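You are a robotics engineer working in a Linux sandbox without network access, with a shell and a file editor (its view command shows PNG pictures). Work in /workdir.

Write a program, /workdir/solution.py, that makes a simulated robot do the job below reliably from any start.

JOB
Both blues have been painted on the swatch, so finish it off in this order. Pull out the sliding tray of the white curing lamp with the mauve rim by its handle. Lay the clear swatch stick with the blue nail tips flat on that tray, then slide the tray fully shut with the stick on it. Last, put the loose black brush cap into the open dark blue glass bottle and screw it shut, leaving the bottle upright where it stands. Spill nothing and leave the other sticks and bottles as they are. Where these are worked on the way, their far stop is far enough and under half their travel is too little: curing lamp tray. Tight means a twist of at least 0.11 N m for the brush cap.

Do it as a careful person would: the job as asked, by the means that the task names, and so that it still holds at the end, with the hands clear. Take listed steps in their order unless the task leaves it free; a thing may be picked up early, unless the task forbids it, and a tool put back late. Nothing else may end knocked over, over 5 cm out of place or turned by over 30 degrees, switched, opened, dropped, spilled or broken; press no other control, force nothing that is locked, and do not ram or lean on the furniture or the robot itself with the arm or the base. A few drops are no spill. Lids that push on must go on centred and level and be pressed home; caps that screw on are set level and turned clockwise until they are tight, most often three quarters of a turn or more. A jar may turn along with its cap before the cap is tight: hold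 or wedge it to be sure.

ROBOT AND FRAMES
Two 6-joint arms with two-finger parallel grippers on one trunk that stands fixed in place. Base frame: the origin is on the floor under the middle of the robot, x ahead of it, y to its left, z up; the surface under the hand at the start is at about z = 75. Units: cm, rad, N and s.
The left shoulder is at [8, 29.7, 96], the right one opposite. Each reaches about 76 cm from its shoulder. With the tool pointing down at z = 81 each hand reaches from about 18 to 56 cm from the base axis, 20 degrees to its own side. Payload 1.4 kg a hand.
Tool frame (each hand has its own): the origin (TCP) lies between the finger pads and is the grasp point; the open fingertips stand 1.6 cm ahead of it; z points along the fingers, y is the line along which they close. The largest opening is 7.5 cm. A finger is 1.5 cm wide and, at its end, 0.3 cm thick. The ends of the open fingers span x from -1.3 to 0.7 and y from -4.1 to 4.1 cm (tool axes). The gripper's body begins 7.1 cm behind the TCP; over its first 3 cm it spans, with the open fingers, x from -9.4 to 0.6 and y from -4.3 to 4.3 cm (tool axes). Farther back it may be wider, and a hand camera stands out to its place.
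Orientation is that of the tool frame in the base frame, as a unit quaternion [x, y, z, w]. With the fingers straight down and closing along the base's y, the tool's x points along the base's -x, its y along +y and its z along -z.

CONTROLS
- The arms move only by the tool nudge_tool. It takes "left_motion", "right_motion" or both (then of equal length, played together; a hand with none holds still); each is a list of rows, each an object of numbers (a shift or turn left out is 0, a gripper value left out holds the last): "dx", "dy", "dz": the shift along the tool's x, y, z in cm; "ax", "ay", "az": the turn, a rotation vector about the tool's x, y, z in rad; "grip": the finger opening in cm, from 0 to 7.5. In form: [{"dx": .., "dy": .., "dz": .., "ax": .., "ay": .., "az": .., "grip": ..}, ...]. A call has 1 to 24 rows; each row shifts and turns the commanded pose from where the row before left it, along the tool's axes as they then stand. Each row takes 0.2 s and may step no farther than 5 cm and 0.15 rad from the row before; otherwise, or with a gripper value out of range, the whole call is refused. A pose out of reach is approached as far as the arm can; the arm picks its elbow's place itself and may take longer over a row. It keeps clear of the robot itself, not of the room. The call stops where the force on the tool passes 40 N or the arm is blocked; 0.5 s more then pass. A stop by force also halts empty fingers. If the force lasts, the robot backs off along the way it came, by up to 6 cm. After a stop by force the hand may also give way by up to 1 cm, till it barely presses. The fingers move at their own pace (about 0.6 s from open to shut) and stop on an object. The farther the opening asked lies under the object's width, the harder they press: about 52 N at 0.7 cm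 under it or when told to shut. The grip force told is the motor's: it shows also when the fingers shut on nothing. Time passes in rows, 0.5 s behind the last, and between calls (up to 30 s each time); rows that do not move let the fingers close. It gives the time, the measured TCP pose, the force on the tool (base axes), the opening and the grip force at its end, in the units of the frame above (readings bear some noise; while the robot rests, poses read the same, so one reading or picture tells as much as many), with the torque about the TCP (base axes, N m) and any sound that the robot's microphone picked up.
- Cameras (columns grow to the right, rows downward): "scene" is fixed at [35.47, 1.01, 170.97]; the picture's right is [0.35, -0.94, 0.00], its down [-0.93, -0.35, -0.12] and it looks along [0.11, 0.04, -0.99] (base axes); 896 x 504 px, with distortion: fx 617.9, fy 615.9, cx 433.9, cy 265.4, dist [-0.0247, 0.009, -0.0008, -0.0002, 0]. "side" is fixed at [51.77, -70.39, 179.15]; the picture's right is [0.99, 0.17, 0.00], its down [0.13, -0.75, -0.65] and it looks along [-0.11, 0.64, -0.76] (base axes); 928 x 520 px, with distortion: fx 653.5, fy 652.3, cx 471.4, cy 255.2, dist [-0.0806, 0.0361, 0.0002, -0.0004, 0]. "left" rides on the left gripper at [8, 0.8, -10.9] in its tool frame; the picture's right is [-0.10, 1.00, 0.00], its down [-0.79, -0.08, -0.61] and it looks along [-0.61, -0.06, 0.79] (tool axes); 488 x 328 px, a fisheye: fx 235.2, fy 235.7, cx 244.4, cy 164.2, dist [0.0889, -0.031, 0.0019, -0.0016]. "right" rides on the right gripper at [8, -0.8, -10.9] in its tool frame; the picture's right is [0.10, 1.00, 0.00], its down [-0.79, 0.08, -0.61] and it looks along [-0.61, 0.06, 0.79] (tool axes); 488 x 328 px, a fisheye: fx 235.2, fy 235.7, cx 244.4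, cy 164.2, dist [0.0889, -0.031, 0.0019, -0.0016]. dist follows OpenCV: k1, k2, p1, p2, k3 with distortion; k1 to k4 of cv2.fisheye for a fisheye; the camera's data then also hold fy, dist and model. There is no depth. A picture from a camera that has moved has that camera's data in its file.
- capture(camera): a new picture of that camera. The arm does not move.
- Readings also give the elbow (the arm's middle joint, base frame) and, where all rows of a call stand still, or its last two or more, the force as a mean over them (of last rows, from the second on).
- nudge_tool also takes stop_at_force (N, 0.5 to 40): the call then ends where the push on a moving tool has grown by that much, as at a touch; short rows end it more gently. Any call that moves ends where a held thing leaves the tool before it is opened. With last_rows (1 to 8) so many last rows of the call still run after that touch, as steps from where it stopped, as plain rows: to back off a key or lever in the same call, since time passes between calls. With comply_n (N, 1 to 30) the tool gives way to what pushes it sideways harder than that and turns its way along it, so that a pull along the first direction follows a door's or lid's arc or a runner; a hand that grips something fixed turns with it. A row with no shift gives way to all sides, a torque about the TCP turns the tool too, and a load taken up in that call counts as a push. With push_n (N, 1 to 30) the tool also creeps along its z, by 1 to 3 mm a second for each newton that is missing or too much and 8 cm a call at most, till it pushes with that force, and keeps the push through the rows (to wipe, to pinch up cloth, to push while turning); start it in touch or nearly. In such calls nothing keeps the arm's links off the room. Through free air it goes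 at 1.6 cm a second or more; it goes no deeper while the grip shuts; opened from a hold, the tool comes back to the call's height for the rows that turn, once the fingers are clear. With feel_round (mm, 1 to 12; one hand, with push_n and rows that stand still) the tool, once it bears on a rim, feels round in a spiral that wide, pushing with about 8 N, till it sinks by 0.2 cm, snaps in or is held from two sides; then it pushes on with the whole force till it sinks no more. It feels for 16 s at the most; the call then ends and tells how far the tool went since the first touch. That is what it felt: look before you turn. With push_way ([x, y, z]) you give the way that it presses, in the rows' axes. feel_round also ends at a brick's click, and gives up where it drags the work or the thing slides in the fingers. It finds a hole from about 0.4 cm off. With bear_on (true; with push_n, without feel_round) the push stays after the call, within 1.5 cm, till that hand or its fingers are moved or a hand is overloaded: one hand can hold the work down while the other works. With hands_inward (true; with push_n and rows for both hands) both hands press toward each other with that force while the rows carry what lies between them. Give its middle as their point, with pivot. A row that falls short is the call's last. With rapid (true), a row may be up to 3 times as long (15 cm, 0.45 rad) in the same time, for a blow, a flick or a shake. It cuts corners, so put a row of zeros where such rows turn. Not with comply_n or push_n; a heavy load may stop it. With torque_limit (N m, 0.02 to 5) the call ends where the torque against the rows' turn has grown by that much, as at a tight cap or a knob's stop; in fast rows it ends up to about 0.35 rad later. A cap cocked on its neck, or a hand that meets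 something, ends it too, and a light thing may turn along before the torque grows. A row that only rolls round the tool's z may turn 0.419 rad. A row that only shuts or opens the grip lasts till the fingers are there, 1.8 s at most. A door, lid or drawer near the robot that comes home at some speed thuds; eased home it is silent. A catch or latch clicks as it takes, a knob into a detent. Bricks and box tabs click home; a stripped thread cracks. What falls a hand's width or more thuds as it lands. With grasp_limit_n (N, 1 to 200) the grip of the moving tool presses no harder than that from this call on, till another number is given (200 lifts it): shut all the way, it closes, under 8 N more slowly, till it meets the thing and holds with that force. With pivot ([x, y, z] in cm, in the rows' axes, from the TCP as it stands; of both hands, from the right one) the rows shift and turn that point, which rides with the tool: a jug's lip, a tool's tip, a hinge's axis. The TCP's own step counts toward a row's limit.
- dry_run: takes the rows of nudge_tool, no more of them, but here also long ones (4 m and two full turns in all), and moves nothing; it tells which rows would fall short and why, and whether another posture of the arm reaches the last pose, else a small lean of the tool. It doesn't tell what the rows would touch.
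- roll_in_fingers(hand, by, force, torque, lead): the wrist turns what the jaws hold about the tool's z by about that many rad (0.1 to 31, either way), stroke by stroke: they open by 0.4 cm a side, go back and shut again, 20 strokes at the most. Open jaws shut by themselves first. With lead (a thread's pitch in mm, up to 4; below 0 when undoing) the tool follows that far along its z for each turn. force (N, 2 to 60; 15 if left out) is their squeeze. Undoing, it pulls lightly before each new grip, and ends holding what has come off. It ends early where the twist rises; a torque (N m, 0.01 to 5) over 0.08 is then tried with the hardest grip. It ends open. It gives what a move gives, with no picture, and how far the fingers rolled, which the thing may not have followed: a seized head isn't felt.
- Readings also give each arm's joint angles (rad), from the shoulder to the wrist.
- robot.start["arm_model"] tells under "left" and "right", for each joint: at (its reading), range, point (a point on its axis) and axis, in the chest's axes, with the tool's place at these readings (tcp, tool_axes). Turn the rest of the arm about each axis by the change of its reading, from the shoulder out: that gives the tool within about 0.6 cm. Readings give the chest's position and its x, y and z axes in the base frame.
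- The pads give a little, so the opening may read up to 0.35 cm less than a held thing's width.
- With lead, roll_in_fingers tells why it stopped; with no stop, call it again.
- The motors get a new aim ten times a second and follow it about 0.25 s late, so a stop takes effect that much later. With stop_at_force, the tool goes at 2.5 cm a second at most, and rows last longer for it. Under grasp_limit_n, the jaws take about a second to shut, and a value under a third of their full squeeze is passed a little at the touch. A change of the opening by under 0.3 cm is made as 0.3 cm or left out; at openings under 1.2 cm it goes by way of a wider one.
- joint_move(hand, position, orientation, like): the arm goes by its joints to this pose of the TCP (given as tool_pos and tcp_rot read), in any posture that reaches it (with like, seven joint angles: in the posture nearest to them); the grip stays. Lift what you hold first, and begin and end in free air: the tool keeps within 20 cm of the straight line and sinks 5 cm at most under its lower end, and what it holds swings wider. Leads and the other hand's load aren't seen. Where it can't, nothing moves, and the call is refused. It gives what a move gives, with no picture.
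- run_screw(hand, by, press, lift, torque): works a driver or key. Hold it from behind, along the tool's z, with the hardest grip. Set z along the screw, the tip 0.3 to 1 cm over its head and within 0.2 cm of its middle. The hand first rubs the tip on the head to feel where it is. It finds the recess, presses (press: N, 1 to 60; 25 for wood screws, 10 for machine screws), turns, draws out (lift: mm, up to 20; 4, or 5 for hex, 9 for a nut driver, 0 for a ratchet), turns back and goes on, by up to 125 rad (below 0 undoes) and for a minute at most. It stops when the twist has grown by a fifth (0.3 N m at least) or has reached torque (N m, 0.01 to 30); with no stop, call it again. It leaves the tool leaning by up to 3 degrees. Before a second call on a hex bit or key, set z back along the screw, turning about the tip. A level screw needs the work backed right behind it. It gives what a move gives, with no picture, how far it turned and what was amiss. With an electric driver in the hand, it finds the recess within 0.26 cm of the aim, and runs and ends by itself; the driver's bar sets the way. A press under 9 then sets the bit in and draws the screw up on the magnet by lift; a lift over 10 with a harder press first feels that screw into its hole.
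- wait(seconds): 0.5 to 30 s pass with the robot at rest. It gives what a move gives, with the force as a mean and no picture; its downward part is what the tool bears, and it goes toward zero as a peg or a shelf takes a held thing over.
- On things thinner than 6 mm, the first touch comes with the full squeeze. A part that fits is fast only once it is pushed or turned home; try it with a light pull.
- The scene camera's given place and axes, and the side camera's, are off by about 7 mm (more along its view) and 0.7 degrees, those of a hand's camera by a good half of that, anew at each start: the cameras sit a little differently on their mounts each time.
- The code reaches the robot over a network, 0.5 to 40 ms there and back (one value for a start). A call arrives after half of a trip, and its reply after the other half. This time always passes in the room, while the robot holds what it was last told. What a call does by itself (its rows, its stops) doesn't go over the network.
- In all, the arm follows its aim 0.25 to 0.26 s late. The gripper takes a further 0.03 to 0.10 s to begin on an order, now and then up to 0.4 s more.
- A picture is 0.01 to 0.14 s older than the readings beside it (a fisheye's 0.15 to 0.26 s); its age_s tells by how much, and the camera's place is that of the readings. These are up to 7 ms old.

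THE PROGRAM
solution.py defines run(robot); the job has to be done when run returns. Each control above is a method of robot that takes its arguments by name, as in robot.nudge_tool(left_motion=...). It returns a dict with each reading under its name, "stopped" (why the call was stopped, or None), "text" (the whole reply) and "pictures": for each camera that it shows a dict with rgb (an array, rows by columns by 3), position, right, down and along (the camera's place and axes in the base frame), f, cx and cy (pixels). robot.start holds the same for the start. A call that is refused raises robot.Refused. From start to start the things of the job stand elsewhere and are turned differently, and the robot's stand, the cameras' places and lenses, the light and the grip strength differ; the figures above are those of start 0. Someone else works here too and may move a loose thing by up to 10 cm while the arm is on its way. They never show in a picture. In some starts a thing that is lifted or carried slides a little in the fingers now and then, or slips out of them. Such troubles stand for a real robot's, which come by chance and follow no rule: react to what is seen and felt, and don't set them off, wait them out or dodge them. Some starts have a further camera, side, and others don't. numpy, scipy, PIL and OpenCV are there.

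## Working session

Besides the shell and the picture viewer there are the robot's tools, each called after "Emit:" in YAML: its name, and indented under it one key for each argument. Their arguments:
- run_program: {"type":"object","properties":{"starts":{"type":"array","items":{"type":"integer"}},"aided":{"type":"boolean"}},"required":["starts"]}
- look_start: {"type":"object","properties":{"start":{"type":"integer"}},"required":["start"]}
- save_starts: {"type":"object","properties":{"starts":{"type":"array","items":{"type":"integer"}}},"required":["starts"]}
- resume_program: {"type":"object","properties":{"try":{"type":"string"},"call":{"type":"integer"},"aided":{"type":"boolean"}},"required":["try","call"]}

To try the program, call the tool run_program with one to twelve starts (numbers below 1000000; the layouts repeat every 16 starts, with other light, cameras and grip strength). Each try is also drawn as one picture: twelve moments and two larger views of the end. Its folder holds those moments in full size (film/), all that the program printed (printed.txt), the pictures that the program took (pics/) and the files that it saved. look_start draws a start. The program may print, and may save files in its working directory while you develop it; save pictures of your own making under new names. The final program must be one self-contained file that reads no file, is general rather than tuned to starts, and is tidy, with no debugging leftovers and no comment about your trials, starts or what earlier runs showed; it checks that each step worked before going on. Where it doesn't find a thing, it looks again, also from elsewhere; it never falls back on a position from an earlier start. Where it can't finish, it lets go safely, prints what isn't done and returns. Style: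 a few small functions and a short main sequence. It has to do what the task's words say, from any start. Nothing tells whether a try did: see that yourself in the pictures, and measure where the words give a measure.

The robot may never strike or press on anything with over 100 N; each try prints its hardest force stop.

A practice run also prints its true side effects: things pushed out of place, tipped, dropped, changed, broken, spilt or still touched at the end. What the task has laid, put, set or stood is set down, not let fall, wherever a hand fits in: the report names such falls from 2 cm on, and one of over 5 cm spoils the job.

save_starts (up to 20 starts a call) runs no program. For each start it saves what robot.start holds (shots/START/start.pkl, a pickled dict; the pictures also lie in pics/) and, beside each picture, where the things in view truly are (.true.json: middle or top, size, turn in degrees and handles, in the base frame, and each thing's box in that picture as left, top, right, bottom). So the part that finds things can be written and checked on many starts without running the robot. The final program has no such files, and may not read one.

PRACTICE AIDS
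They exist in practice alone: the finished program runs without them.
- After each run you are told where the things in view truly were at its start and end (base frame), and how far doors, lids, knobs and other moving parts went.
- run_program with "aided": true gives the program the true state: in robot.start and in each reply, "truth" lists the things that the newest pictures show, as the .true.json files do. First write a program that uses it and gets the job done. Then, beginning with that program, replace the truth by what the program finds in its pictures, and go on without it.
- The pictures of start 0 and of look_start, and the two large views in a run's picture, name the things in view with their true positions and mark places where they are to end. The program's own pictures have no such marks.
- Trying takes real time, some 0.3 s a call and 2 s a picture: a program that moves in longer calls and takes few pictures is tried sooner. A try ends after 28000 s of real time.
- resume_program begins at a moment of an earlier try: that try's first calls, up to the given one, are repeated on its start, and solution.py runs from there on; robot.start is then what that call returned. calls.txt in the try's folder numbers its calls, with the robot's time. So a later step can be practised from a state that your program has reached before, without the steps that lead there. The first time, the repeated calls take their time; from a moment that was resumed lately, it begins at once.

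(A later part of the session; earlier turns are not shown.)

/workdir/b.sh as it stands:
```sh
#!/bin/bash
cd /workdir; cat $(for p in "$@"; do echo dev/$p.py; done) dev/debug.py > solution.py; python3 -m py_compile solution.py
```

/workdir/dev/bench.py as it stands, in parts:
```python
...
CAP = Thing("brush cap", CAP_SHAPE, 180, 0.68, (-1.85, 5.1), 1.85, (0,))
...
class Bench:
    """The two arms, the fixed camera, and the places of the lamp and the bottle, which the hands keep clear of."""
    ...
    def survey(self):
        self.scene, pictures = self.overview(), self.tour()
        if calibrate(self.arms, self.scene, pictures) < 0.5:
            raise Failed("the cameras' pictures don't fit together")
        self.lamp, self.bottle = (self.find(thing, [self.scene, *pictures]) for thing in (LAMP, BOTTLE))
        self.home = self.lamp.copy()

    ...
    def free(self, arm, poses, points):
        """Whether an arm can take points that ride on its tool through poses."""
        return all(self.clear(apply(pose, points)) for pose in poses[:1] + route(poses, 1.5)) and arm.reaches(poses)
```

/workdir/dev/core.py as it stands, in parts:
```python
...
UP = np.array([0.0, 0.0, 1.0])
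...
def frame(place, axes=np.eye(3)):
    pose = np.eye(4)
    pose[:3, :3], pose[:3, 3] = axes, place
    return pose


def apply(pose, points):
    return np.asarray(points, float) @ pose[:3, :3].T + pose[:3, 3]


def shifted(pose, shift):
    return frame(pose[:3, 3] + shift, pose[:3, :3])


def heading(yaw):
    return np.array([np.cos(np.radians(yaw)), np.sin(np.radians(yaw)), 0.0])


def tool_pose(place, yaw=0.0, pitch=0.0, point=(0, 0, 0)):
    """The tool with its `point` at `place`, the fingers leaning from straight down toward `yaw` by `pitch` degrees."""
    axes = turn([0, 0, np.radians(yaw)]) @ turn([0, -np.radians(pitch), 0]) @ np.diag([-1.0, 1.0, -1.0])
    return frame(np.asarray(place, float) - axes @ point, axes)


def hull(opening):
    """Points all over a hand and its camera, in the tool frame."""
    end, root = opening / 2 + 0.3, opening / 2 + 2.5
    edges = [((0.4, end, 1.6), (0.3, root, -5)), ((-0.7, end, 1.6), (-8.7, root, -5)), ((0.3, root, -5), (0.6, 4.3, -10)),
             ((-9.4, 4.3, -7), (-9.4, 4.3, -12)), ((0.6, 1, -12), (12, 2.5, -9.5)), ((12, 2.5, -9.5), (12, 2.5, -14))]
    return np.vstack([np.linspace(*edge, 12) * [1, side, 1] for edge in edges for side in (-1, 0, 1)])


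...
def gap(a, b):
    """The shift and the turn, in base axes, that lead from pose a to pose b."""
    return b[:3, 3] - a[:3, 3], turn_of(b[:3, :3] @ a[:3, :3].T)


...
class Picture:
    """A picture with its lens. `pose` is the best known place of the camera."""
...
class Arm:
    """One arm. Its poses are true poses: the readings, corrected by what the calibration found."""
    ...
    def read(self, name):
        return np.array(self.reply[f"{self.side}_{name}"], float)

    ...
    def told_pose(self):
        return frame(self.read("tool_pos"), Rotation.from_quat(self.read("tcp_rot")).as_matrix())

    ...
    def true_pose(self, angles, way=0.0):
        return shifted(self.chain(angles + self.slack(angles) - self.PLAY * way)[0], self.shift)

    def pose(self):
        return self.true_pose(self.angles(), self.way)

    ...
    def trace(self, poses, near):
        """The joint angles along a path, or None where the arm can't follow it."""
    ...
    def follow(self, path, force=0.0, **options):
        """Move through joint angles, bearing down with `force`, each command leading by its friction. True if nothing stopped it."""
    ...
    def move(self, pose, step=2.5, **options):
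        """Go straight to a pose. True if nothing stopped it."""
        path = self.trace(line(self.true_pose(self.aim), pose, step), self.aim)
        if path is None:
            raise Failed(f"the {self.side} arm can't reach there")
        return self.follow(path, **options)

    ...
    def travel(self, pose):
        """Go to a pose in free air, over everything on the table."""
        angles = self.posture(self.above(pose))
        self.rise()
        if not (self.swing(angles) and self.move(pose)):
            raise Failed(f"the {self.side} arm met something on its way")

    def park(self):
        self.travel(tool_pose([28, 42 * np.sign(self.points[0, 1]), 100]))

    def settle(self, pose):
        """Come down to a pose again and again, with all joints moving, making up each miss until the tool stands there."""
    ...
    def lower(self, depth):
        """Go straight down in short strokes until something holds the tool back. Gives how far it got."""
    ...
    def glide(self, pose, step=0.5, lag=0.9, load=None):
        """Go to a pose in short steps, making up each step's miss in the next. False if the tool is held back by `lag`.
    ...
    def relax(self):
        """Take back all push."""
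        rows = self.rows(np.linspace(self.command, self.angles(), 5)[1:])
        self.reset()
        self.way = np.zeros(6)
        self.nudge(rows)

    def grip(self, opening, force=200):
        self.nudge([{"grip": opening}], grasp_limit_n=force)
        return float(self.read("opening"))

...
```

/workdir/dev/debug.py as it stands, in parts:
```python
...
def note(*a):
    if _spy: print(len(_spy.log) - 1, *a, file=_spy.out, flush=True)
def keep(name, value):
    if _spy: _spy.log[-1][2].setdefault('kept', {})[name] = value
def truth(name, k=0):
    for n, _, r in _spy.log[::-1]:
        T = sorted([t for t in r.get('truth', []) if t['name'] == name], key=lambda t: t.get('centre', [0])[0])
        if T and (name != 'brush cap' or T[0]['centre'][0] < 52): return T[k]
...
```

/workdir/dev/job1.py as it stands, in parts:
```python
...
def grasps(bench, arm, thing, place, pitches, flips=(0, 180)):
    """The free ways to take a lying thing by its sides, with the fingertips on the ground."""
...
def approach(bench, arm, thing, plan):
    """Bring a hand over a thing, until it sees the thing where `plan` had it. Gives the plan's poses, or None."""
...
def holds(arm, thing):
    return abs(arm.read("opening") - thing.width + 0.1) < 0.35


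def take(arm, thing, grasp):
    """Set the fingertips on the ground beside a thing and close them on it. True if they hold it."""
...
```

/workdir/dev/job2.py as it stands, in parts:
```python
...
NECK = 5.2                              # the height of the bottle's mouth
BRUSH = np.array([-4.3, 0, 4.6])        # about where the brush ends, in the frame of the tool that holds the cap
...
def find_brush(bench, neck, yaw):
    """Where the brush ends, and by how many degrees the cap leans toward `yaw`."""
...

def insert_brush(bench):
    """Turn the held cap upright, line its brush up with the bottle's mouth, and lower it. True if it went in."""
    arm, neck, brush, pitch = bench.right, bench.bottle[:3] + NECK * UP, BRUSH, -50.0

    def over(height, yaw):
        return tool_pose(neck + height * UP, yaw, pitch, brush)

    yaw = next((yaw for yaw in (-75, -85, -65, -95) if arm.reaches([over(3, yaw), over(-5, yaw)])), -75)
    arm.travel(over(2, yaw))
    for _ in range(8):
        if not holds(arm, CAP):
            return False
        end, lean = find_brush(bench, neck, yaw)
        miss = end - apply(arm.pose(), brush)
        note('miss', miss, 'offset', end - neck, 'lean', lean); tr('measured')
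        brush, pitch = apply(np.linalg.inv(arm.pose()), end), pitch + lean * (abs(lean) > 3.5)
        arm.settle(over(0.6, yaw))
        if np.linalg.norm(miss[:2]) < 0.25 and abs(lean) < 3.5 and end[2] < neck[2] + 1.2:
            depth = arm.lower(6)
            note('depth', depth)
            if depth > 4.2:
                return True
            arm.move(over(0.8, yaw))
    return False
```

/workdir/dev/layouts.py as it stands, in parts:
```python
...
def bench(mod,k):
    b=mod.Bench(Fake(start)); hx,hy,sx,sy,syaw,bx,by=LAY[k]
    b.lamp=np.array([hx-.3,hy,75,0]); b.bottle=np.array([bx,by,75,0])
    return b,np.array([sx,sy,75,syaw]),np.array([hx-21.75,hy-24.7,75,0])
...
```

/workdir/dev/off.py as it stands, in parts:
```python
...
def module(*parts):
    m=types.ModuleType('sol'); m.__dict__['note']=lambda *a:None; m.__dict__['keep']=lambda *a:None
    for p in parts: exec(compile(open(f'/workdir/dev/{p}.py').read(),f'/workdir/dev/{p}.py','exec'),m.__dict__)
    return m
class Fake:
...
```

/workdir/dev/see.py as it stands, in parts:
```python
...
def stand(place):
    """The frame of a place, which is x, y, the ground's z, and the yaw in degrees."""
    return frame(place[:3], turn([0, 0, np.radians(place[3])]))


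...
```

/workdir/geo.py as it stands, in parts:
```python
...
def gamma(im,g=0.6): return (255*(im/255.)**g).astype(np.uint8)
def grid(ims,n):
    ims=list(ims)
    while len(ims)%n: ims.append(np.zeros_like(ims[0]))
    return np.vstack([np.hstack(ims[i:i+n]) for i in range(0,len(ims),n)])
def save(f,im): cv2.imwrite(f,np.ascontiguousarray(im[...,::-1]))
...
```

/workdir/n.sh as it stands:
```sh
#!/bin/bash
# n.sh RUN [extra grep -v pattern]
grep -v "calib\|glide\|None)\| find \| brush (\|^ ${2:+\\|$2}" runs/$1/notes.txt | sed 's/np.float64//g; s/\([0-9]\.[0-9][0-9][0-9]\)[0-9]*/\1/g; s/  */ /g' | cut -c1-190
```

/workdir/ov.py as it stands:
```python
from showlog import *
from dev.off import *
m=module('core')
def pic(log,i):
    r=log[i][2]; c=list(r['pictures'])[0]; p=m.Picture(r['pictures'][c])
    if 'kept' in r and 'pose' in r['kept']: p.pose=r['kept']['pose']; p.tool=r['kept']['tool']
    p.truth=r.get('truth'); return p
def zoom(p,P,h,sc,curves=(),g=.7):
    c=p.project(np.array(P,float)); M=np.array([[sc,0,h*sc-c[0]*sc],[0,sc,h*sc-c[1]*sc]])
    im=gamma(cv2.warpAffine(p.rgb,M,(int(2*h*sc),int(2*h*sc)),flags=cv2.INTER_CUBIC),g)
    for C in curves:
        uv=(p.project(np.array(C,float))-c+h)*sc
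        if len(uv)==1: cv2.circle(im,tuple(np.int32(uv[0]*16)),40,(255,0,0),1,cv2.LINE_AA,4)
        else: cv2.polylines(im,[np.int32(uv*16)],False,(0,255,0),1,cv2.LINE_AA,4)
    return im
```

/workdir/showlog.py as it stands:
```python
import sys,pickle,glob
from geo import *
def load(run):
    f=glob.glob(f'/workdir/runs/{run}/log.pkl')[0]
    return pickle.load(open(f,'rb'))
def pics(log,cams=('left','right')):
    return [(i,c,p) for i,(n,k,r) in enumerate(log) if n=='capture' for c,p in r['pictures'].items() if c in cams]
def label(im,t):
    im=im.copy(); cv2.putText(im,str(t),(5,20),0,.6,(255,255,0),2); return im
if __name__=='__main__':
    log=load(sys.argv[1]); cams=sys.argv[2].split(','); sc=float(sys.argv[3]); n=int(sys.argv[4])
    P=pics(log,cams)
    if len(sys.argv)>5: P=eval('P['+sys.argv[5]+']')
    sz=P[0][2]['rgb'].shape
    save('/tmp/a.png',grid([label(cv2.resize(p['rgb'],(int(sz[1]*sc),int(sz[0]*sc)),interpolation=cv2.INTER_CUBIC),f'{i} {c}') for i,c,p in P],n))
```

```bash
cd /workdir && for r in 027_start0 027_start21 028_start21 029_start16; do echo $r; ./n.sh $r 'side\|settle' | grep "miss\|measured\|lower 0.5\|lower 1.0\|lower 1.5\|lower 4.\|depth" | cut -c1-120; done; python3 - <<'EOF'
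import sys; sys.path.insert(0,'/workdir')
from ov import *
import glob
L=load('029_start21'); print([ (i,c) for i,c,_ in pics(L) if i>100])
ims=[]
for i in (104,141,174):
    p=pic(L,i); ims.append(zoom(p,[31.35,-14.3,80.2],25,8,g=.8))
for i in (99,136,169):
    try: p=pic(L,i); ims.append(zoom(p,[31.35,-14.3,80.2],25,8,g=.8))
    except Exception as e: print(i,e)
save('/tmp/a.png',grid(ims,3))
EOF
```

```text
027_start0
87 miss [-0.11 -0.09 0.82] offset [ 0.06 -0.04 2.52] lean -1.280
87 TRUE measured cap [46.2, 1.4, 86.1] 89.6 1 -180.0 bottle [46.3, 1.4, 77.6] 0 -166.0
105 miss [-0.02 0.01 -0.04] offset [-0.03 0.04 0.55] lean 0.195
105 TRUE measured cap [46.2, 1.4, 84.2] 87.7 1 -180.0 bottle [46.3, 1.4, 77.6] 0 -166.0
114 lower 0.5 [ 0.07 0.07 -0.3 ] [-0.5 0. 2.7]
115 lower 1.0 [ 0.06 0.15 -0.75] [-0.3 -0.3 2.4]
116 lower 1.5 [ 0.03 0.07 -1.33] [-2.3 -0.4 2.7]
121 lower 4.0 [ 0.03 0.09 -3.74] [-1.1 -0.4 1. ]
122 lower 4.5 [ 0.05 0.07 -4.27] [-0.1 0.6 1.4]
124 depth 4.698
027_start21
103 miss [0.03 0.01 0.22] offset [0.21 0.03 2.01] lean -1.770
103 TRUE measured cap [31.5, -14.3, 85.8] 89.3 2 180.0 bottle [31.5, -14.3, 77.6] 0 -42.0
123 miss [-0.06 0.03 -0.02] offset [0.02 0.01 0.66] lean -0.600
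123 TRUE measured cap [31.4, -14.3, 84.4] 88.0 1 180.0 bottle [31.5, -14.3, 77.6] 0 -42.0
126 lower 0.5 [-0.01 -0.06 -0.43] [-1.1 0.7 2. ]
127 lower 1.0 [ 0.03 -0.03 -1.01] [0.4 0.6 1.2]
128 lower 1.5 [ 0.03 0.02 -1.55] [-0.6 -0.6 1.3]
133 lower 4.0 [ 0.03 -0.01 -4.16] [-1.3 -0.6 1.1]
134 lower 4.5 [ 0.05 0.04 -4.61] [ 0. -0.3 2.9]
136 depth 4.879
244 STOP nudge_tool stopped in row 1 (right hand): the force on the tool passed its limit at 43 N (the readings are from
028_start21
90 miss [0.03 0.08 0.31] offset [0.02 0.01 1.92] lean 0.584
90 TRUE measured cap [31.4, -14.4, 85.7] 89.2 1 -180.0 bottle [31.5, -14.3, 77.6] 0 -42.0
104 miss [ 0.1 0.03 -0.03] offset [ 0.06 -0.05 0.58] lean 0.210
104 TRUE measured cap [31.3, -14.4, 84.3] 87.8 1 -180.0 bottle [31.5, -14.3, 77.6] 0 -42.0
106 lower 0.5 [ 0.14 -0. -0.44] [-0.3 1.5 1.5]
107 lower 1.0 [ 0.11 -0. -1.02] [-0.5 0.3 1.7]
108 lower 1.5 [ 0.05 -0.01 -1.53] [0.1 1. 2.2]
113 lower 4.0 [ 0.16 0.08 -3.83] [-2.9 0.1 3. ]
114 lower 4.5 [ 0.18 0.07 -4.46] [ 0.3 -0.4 1.4]
116 depth 4.620
148 STOP nudge_tool stopped in row 3 (right hand): the torque grew by the amount asked; the commanded pose is now the me
179 STOP nudge_tool stopped in row 3 (right hand): the torque grew by the amount asked; the commanded pose is now the me
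029_start16
87 miss [-0.13 -0.11 0.41] offset [-0.1 -0.14 2.01] lean -0.090
87 TRUE measured cap [46.0, 1.2, 85.7] 89.3 2 180.0 bottle [46.3, 1.4, 77.6] 0 -166.0
100 miss [-0.07 0.04 0.01] offset [-0.05 0.02 0.72] lean 0.301
100 TRUE measured cap [46.2, 1.3, 84.4] 87.9 2 -180.0 bottle [46.3, 1.4, 77.6] 0 -166.0
106 lower 0.5 [ 0.11 0.04 -0.23] [ 0.2 -0.6 2. ]
107 lower 1.0 [ 0.12 0.04 -0.56] [-0.7 -0.2 1.4]
108 lower 1.5 [ 0.13 0.15 -0.57] [-3.2 -0.5 2.7]
108 depth 0.637
119 miss [ 0.07 -0.04 0.1 ] offset [0. 0.17 1.21] lean 0.304
119 TRUE measured cap [46.3, 1.4, 84.9] 88.5 2 -180.0 bottle [46.3, 1.4, 77.6] 0 -166.0
133 miss [-0.11 -0.03 -0.13] offset [-0.15 -0.1 0.37] lean -0.397
133 TRUE measured cap [46.2, 1.3, 84.1] 87.6 1 -179.0 bottle [46.3, 1.4, 77.6] 0 -166.0
135 lower 0.5 [ 0.04 0.08 -0.46] [-3.1 -0.5 1. ]
136 lower 1.0 [ 0.16 0.09 -0.62] [-3.1 0.5 1.9]
136 depth 0.446
147 miss [0.09 0.03 0.07] offset [0.07 0.04 0.8 ] lean 0.097
147 TRUE measured cap [46.4, 1.4, 84.6] 88.1 1 -180.0 bottle [46.3, 1.4, 77.6] 0 -166.0
150 lower 0.5 [ 0.05 0.04 -0.34] [ 0.1 -0.1 2. ]
151 lower 1.0 [-0. 0.05 -0.84] [-2.9 -0.8 1.1]
152 lower 1.5 [-0.01 0.03 -1.38] [-3.7 -0.8 1.1]
157 lower 4.0 [ 0.04 0.06 -3.77] [-0.5 0.1 0.9]
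158 lower 4.5 [ 0.01 0.02 -4.27] [-1.1 0. 0.3]
160 depth 4.705
[(104, 'left'), (122, 'left'), (128, 'left'), (135, 'left'), (141, 'left'), (151, 'left'), (157, 'left'), (168, 'left'), (174, 'left'), (185, 'left'), (191, 'left'), (200, 'left'), (206, 'left'), (214, 'right')]
99 list index out of range
136 list index out of range
169 list index out of range
```

```bash
cd /workdir
ls runs/029_start21/film runs/029_start21/pics | head -40; python3 - <<'EOF'
import sys; sys.path.insert(0,'/workdir')
from ov import *
L=load('029_start21')
ims=[pic(L,i).rgb for i in (122,128)]
L=load('029_start16')
ims+=[L[i][2]['pictures']['left']['rgb'] for i,c,_ in pics(L,('left',))[-2:]]
save('/tmp/a.png',grid([gamma(cv2.resize(i,None,fx=1.4,fy=1.4),.6) for i in ims],2))
EOF
```

```text
runs/029_start21/film:
00_0s.png
01_12s.png
02_39s.png
03_60s.png
04_82s.png
05_128s.png
06_166s.png
07_199s.png
08_246s.png
09_291s.png
10_364s.png
11_412s.png

runs/029_start21/pics:
000_left.json
000_left.png
000_right.json
000_right.png
000_scene.json
000_scene.png
000_side.json
000_side.png
008_scene.json
008_scene.png
012_right.json
012_right.png
015_right.json
015_right.png
019_right.json
019_right.png
023_right.json
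023_right.png
027_right.json
027_right.png
031_right.json
031_right.png
041_left.json
041_left.png
045_left.json
```

View /workdir/runs/029_start21/film.png

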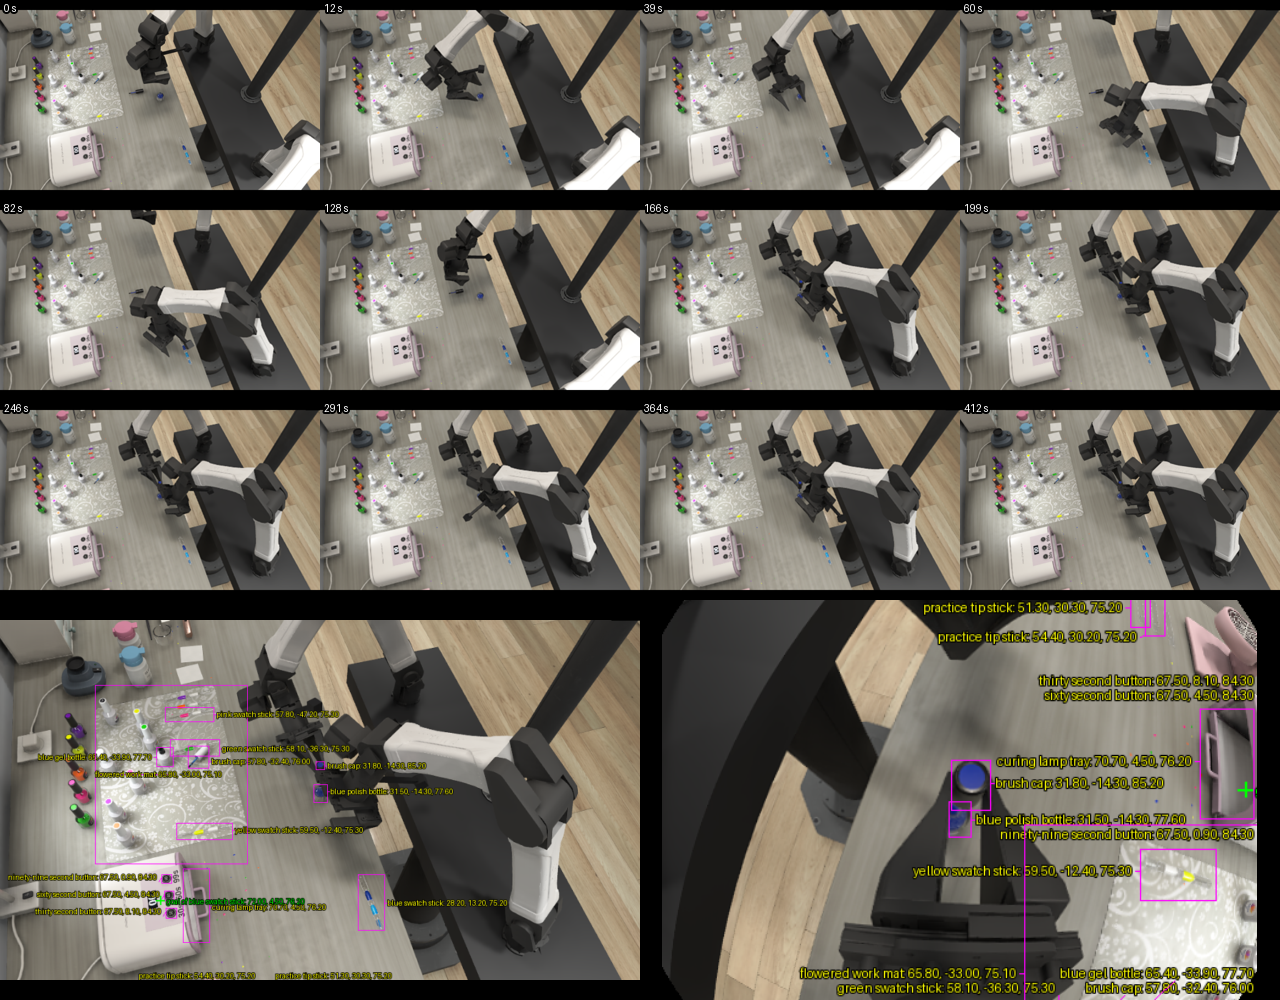

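```bash
cd /workdir && python3 - <<'EOF'
import sys; sys.path.insert(0,'/workdir')
from ov import *
import json
from PIL import Image
out=[]
L=load('029_start21'); st=L[0][2]
mod=module('core')
for cam in ('side','scene'):
  if cam not in st['pictures']: continue
  p=mod.Picture(st['pictures'][cam])
  for side in ('right','left'):
    a=mod.Arm(Fake(st),side); T=a.told_pose()
    cur=[mod.apply(T,[[8,0,-10.9]]),mod.apply(T,[[0,0,0]]),mod.apply(T,[[12,0,-9.5],[12,0,-14]]),mod.apply(T,[[0.6,4.3,-7.1],[-9.4,4.3,-7.1],[-9.4,-4.3,-7.1],[0.6,-4.3,-7.1],[0.6,4.3,-7.1]])]
    out.append(zoom(p,mod.apply(T,[0,0,-9]),110,2.8,cur,g=.45))
save('/tmp/a.png',grid(out,2))
EOF
```

```text
(no output)
```

View /tmp/a.png

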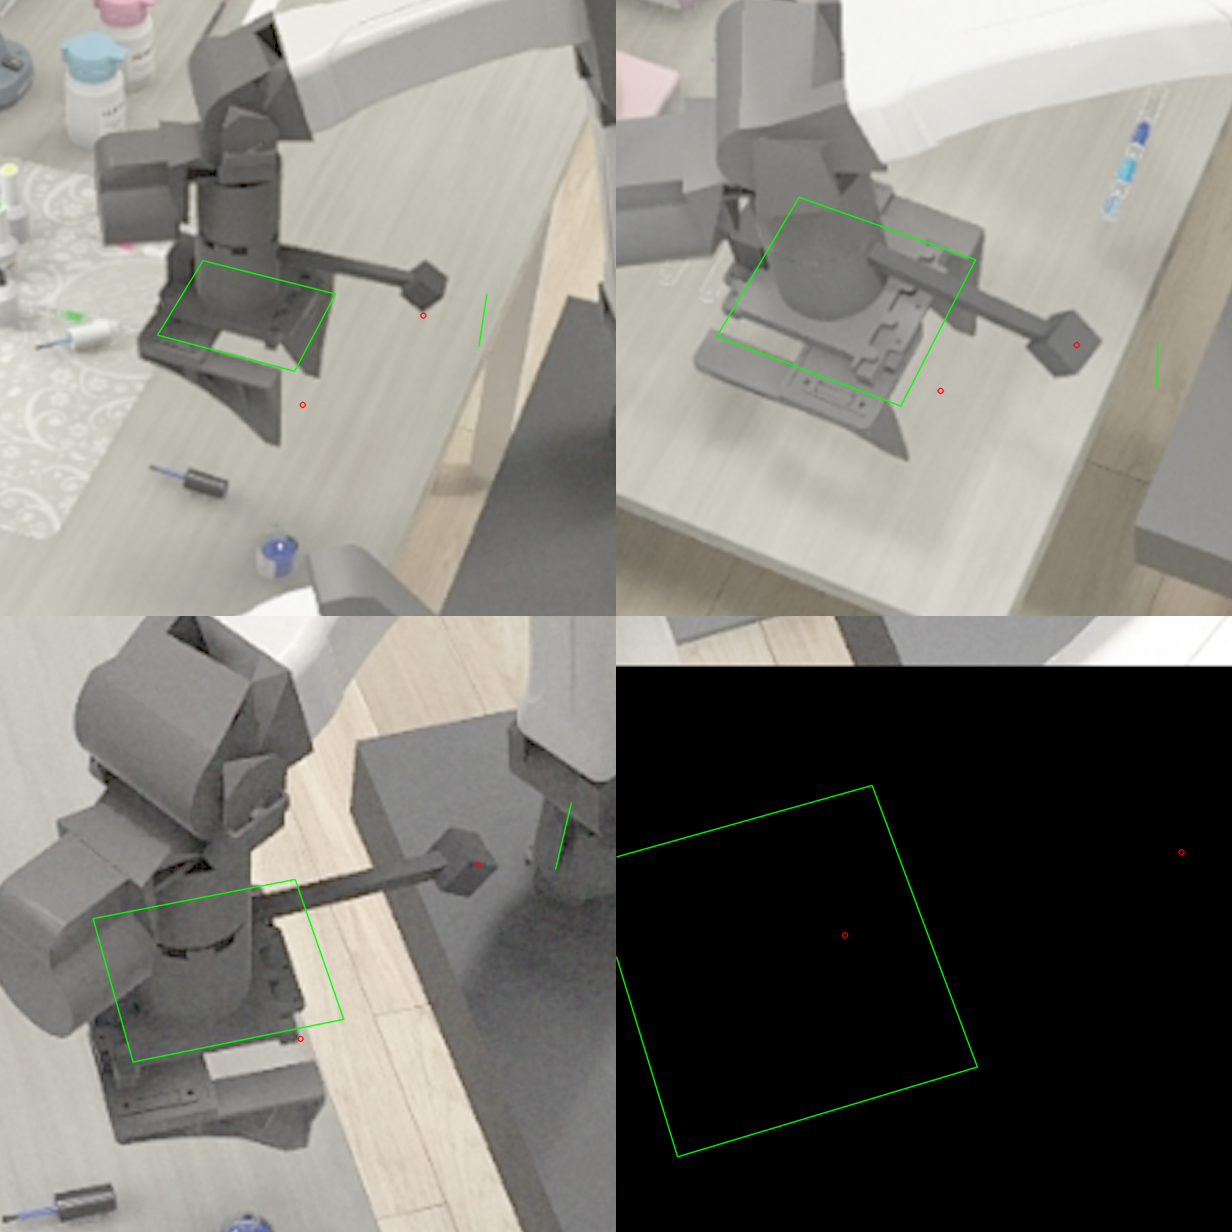

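```bash
cd /workdir && cat > dev/win.py <<'EOF'
import sys; sys.path.insert(0,'/workdir')
from dev.layouts import *
mod=module('core','calib','see','bench','job1'); UP=mod.UP
def rng(ys): return (ys[0],ys[-1],len(ys)) if ys else None
for k in range(16):
    b,_,_=bench(mod,k); r,l=b.right,b.left; B=b.bottle[:3].copy(); b.bottle=b.bottle+[0,300,0,0]
    hold=lambda y:mod.tool_pose(B+3.2*UP,y,-48,[-.2,0,1])
    yr=[y for y in range(-130,-20,5) if b.free(r,[mod.shifted(hold(y),5*UP),hold(y)],mod.hull(5))]
    out=[]
    for p in (60,45):
        at=lambda y:mod.tool_pose(B+7*UP,y,p,[-.2,0,.3])
        out.append(rng([y for y in range(-160,40,5) if b.free(l,[mod.shifted(at(y),2*UP),at(y)],mod.hull(3))]))
    print(k,B[:2],'right',rng(yr),'left',out)
EOF
python3 dev/win.py
```

```text
0 [46.3  1.4] right (-80, -65, 4) left [(-115, 35, 31), (-120, 35, 32)]
1 [ 32.  -10.4] right (-90, -35, 12) left [(-140, 25, 25), (-145, -55, 19)]
2 [43.3 -6.2] right (-90, -55, 8) left [(-120, 35, 32), (-125, 35, 33)]
3 [ 39.4 -16.6] right (-105, -55, 11) left [(-120, 10, 27), (-115, 5, 25)]
4 [31.8 -7.5] right (-85, -35, 11) left [(-140, -30, 23), (-145, -55, 19)]
5 [ 31.5 -14.3] right (-100, -35, 14) left [(-140, -35, 22), (-145, -55, 19)]
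6 [39.3 -1.8] right (-80, -50, 7) left [(-125, 35, 33), (-135, 35, 35)]
7 [36.6 -9.5] right (-90, -45, 10) left [(-135, 30, 34), (-140, 35, 25)]
8 [ 32.8 -10.2] right (-90, -35, 12) left [(-140, 25, 34), (-145, -50, 20)]
9 [ 35.9 -10.5] right (-95, -45, 11) left [(-135, 25, 33), (-140, -35, 22)]
10 [38.9 -9.5] right (-95, -50, 10) left [(-130, 30, 33), (-130, 30, 33)]
11 [ 30.9 -24.7] right (-120, -40, 17) left [(-125, -40, 18), (-115, -60, 12)]
12 [35.9 -4.1] right (-85, -40, 10) left [(-130, 35, 34), (-140, 35, 23)]
13 [ 37.5 -18.3] right (-110, -55, 12) left [(-125, 10, 28), (-115, 0, 22)]
14 [40.8 -3.5] right (-85, -50, 8) left [(-125, 35, 33), (-130, 35, 34)]
15 [ 42.4 -20.7] right (-110, -65, 10) left [(-110, 0, 23), (-95, -15, 17)]
```

```bash
cd /workdir && python3 - <<'EOF'
s=open('dev/job2.py').read()
i=s.index('def insert_brush')
s=s[:i]+'''def insert_brush(bench, yaw):
    """Turn the held cap upright, line its brush up with the bottle's mouth, and lower it. True if it went in."""
    arm, neck, brush, pitch = bench.right, bench.bottle[:3] + NECK * UP, BRUSH, -50.0

    def over(height):
        return tool_pose(neck + height * UP, yaw, pitch, brush)

    arm.travel(over(3))
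    for turns in range(12):
        arm.settle(over(0.6 if turns else 2))
        if not holds(arm, CAP):
            return False
        end, lean = find_brush(bench, neck, yaw)
        miss = end - apply(arm.pose(), brush)
        note('miss', miss, 'offset', end - neck, 'lean', lean); tr('measured')
        brush, pitch = apply(np.linalg.inv(arm.pose()), end), pitch + lean * (abs(lean) > 3.5)
        if np.linalg.norm(miss[:2]) > 0.25 or abs(lean) > 3.5 or not turns:
            continue
        for aside in (0, 0.1, -0.1):
            arm.settle(shifted(over(0.6), aside * heading(70 * turns - 70)))
            depth = arm.lower(6)
            note('depth', depth, aside * heading(70 * turns - 70))
            if depth > 4.2:
                bench.bottle[:2] = apply(arm.pose(), brush)[:2]
                return True
            arm.move(over(1))
    return False


def hold_bottle(bench, yaw):
    """Leave the cap on the bottle, and take the bottle by its sides with the same hand."""
    arm = bench.right
    arm.grip(5.2)
    arm.glide(tool_pose(bench.bottle[:3] + 2.9 * UP, yaw, -47, (-0.2, 0, 0.9)), 0.7)
    note('hold', arm.grip(0, 30)); tr('held', True)


def screw_cap(bench, yaw, force, limit):
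    """Turn the cap with the left hand, stroke by stroke, until it twists both hands round. True if it got tight."""
    arm, held = bench.left, np.linalg.inv(bench.right.pose()) @ stand(bench.bottle)

    def at(turned, back=0.0):
        return tool_pose(apply(bench.right.pose() @ held, 7.2 * UP), turned, 60, (-0.2, 0, 0.3 + back))

    def wound():
        return np.degrees(gap(arm.true_pose(arm.aim), arm.pose())[1][2] - gap(start, bench.right.pose())[1][2])

    yaws = [turned for turned in range(yaw + 36, yaw - 37, -4) if bench.free(arm, [at(turned, 3)], hull(3.6))]
    note('yaws', yaws[0], yaws[-1], len(yaws))
    arm.grip(3.6)
    arm.travel(at(yaws[-1], 6))
    for stroke in range(10):
        arm.move(at(yaws[-1], 3))
        arm.follow(arm.trace([at(turned, 3) for turned in yaws[::-1]], arm.aim))
        arm.glide(at(yaws[0]), 0.8)
        start, path = bench.right.pose(), arm.trace([at(turned) for turned in yaws], arm.aim)
        note('grip', arm.grip(0, force), gap(arm.true_pose(arm.aim), arm.pose())[0], gap(start, bench.right.pose())[0]); tr('gripped', True)
        W = []
        for angles in path:
            ok = arm.follow([angles], 2.0)
            W.append((wound(), np.degrees(gap(start, bench.right.pose())[1][2])))
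            if not ok or W[-1][0] > limit:
                break
        note('wound', *['%.1f' % w[0] for w in W]); note('right', *['%.1f' % w[1] for w in W], arm.read('force'), gap(arm.true_pose(arm.aim), arm.pose())[0]); tr('turned', True)
        arm.relax()
        arm.grip(3.6)
        arm.move(arm.pose() @ frame([0, 0, -3]))
        if W[-1][0] > limit or not ok:
            return True
    return False
'''
open('dev/job2.py','w').write(s)
EOF
cat > dev/e13.py <<'EOF'

def tr(tag,look=False):
    if look: B.robot.capture(camera='right')
    c,b=truth('brush cap'),truth('blue polish bottle')
    note('TRUE',tag,'cap',c['centre'],c['foot_top_z'][1],c['tilt'],c['yaw'],'bottle',b['centre'],b['tilt'],b['yaw']); keep('true',(c,b))
def run(robot):
    global B
    B=b=Bench(robot); b.survey(); r=b.right
    poses=approach(b,r,CAP,lambda place:next(([g] for g in grasps(b,r,CAP,place,(40,),(0,))),None))
    take(r,CAP,poses[0]); r.grip(0,30)
    ok=insert_brush(b,-75); tr('inserted',True)
    if not ok: return
    hold_bottle(b,-75)
    screw_cap(b,-75,20,12)
    b.left.move(b.left.pose()@frame([0,0,-4])); b.left.park()
    r.grip(5.5); r.move(r.pose()@frame([0,0,-4]))
    b.park(); robot.capture(camera='scene'); tr('end')
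EOF
./b.sh core calib see bench job1 job2 e13
```

```text
(no output)
```

Emit:
run_program:
  starts: [16,21]
  aided: true

```text
start 16: the program ran to its end; ended at 274 s after 156 calls; force stops 0; side effects: polish blue is still touched; picture: runs/030_start16/film.png
truly, at the start (base frame, cm): curing lamp tray middle [70.7, 14.5, 76.2], slid to 0.0 (shut 0.0, open 12.5); blue swatch stick middle [45.8, 19.4, 75.2], turned -151.0 degrees; curing lamp bed top [72.0, 14.5, 76.2], turned -90.0 degrees; blue polish bottle middle [46.3, 1.4, 77.6], turned -166.0 degrees; brush cap middle [41.7, -10.2, 75.9], turned -90.0 degrees; practice tip stick middle [51.3, 40.3, 75.2], turned -90.0 degrees; practice tip stick middle [54.4, 40.2, 75.2], turned -92.0 degrees; thirty second button middle [67.5, 18.1, 84.3], slid to -0.0 (shut 0.0, open 0.2); practice tip stick middle [57.5, 39.0, 75.2], turned -89.0 degrees; sixty second button middle [67.5, 14.5, 84.3], slid to -0.0 (shut 0.0, open 0.2); ninety-nine second button middle [67.5, 10.9, 84.3], slid to -0.0 (shut 0.0, open 0.2); dryer fan middle [67.6, 37.5, 83.2], turned to -0.0 degrees (shut 0.0, open 360.0); yellow swatch stick middle [59.5, -2.4, 75.3], turned 179.0 degrees; nail dryer middle [68.0, 37.5, 79.9], turned -90.0 degrees; brush cap middle [57.8, -22.4, 76.0], turned -47.0 degrees; gel curing lamp middle [73.0, 14.5, 79.6], turned -90.0 degrees
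truly, at the end (base frame, cm): curing lamp tray middle [70.7, 14.5, 76.2], slid to 0.0 (shut 0.0, open 12.5); blue swatch stick middle [45.8, 19.4, 75.2], turned -151.0 degrees; curing lamp bed top [72.0, 14.5, 76.2], turned -90.0 degrees; blue polish bottle middle [46.0, 1.3, 77.6], turned -166.0 degrees; brush cap middle [46.0, 1.3, 79.6], turned -180.0 degrees; yellow swatch stick middle [59.5, -2.4, 75.3], turned 179.0 degrees; ninety-nine second button middle [67.5, 10.9, 84.3], slid to -0.0 (shut 0.0, open 0.2); sixty second button middle [67.5, 14.5, 84.3], slid to -0.0 (shut 0.0, open 0.2); brush cap middle [57.8, -22.4, 76.0], turned -47.0 degrees; thirty second button middle [67.5, 18.1, 84.3], slid to -0.0 (shut 0.0, open 0.2); green swatch stick middle [58.1, -26.3, 75.3], turned -177.0 degrees; orange gel bottle middle [76.5, -4.5, 77.7], turned -102.0 degrees; gel curing lamp middle [73.0, 14.5, 79.6], turned -90.0 degrees; brush cap middle [76.5, -4.5, 79.3], turned -102.0 degrees; flowered work mat middle [65.8, -23.0, 75.1], turned -90.0 degrees; blue gel bottle middle [65.4, -23.9, 77.7], turned -4.0 degrees
truly, parts that move: curing lamp tray slides from 0 (shut) to 125 (open) mm: 0 at the start, 0 to 0 on the way, 0 at the end; thirty second button slides from 0 (shut) to 2 (open) mm: -0 at the start, -0 to -0 on the way, -0 at the end; sixty second button slides from 0 (shut) to 2 (open) mm: -0 at the start, -0 to -0 on the way, -0 at the end; ninety-nine second button slides from 0 (shut) to 2 (open) mm: -0 at the start, -0 to -0 on the way, -0 at the end; dryer fan turns from 0 (shut) to 360 (open) degrees: -0 at the start, -0 to -0 on the way, -0 at the end; dryer switch turns from -12 (shut) to 12 (open) degrees: -12 at the start, -12 to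 -12 on the way, -12 at the end
Traceback (most recent call last):
  File "solution.py", line 1066, in run
    try: _run(_spy)
         ~~~~^^^^^^
  File "solution.py", line 1024, in run
    screw_cap(b,-75,20,12)
    ~~~~~~~~~^^^^^^^^^^^^^
  File "solution.py", line 989, in screw_cap
    note('yaws', yaws[0], yaws[-1], len(yaws))
                 ~~~~^^^
IndexError: list index out of range

start 21: the program ran to its end; ended at 247 s after 143 calls; force stops 0; side effects: polish blue is still touched; picture: runs/030_start21/film.png
truly, at the start (base frame, cm): curing lamp tray middle [70.7, 4.5, 76.2], slid to 0.0 (shut 0.0, open 12.5); blue swatch stick middle [28.2, 13.2, 75.2], turned 93.0 degrees; blue polish bottle middle [31.5, -14.3, 77.6], turned -42.0 degrees; brush cap middle [41.7, -20.2, 75.9], turned -90.0 degrees; yellow swatch stick middle [59.5, -12.4, 75.3], turned 179.0 degrees; practice tip stick middle [51.3, 30.3, 75.2], turned -90.0 degrees; brush cap middle [57.8, -32.4, 76.0], turned -47.0 degrees; practice tip stick middle [54.4, 30.2, 75.2], turned -92.0 degrees; spray bottle middle [61.6, 67.0, 100.5], turned -160.0 degrees; green swatch stick middle [58.1, -36.3, 75.3], turned -177.0 degrees; ninety-nine second button middle [67.5, 0.9, 84.3], slid to -0.0 (shut 0.0, open 0.2); practice tip stick middle [57.5, 29.0, 75.2], turned -89.0 degrees; sixty second button middle [67.5, 4.5, 84.3], slid to -0.0 (shut 0.0, open 0.2); thirty second button middle [67.5, 8.1, 84.3], slid to -0.0 (shut 0.0, open 0.2); blue gel bottle middle [65.4, -33.9, 77.7], turned -4.0 degrees
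truly, at the end (base frame, cm): curing lamp tray middle [70.7, 4.5, 76.2], slid to 0.0 (shut 0.0, open 12.5); blue swatch stick middle [28.2, 13.2, 75.2], turned 93.0 degrees; curing lamp bed top [72.0, 4.5, 76.2], turned -90.0 degrees; blue polish bottle middle [31.4, -14.2, 77.6], turned -40.0 degrees; brush cap middle [31.4, -14.2, 79.6], turned -179.0 degrees; yellow swatch stick middle [59.5, -12.4, 75.3], turned 179.0 degrees; brush cap middle [57.8, -32.4, 76.0], turned -47.0 degrees; green swatch stick middle [58.1, -36.3, 75.3], turned -177.0 degrees; blue gel bottle middle [65.4, -33.9, 77.7], turned -4.0 degrees; flowered work mat middle [65.8, -33.0, 75.1], turned -90.0 degrees; ninety-nine second button middle [67.5, 0.9, 84.3], slid to -0.0 (shut 0.0, open 0.2); sixty second button middle [67.5, 4.5, 84.3], slid to -0.0 (shut 0.0, open 0.2); thirty second button middle [67.5, 8.1, 84.3], slid to -0.0 (shut 0.0, open 0.2); practice tip stick middle [51.3, 30.3, 75.2], turned -90.0 degrees; pink swatch stick middle [57.8, -47.2, 75.3], turned -179.0 degrees; pink gel bottle middle [72.5, -27.4, 77.7], turned -102.0 degrees
truly, parts that move: curing lamp tray slides from 0 (shut) to 125 (open) mm: 0 at the start, 0 to 0 on the way, 0 at the end; ninety-nine second button slides from 0 (shut) to 2 (open) mm: -0 at the start, -0 to -0 on the way, -0 at the end; sixty second button slides from 0 (shut) to 2 (open) mm: -0 at the start, -0 to -0 on the way, -0 at the end; thirty second button slides from 0 (shut) to 2 (open) mm: -0 at the start, -0 to -0 on the way, -0 at the end; dryer fan turns from 0 (shut) to 360 (open) degrees: -0 at the start, -0 to -0 on the way, -0 at the end; dryer switch turns from -12 (shut) to 12 (open) degrees: -12 at the start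, -12 to -12 on the way, -12 at the end
Traceback (most recent call last):
  File "solution.py", line 1066, in run
    try: _run(_spy)
         ~~~~^^^^^^
  File "solution.py", line 1024, in run
    screw_cap(b,-75,20,12)
    ~~~~~~~~~^^^^^^^^^^^^^
  File "solution.py", line 989, in screw_cap
    note('yaws', yaws[0], yaws[-1], len(yaws))
                 ~~~~^^^
IndexError: list index out of range
```

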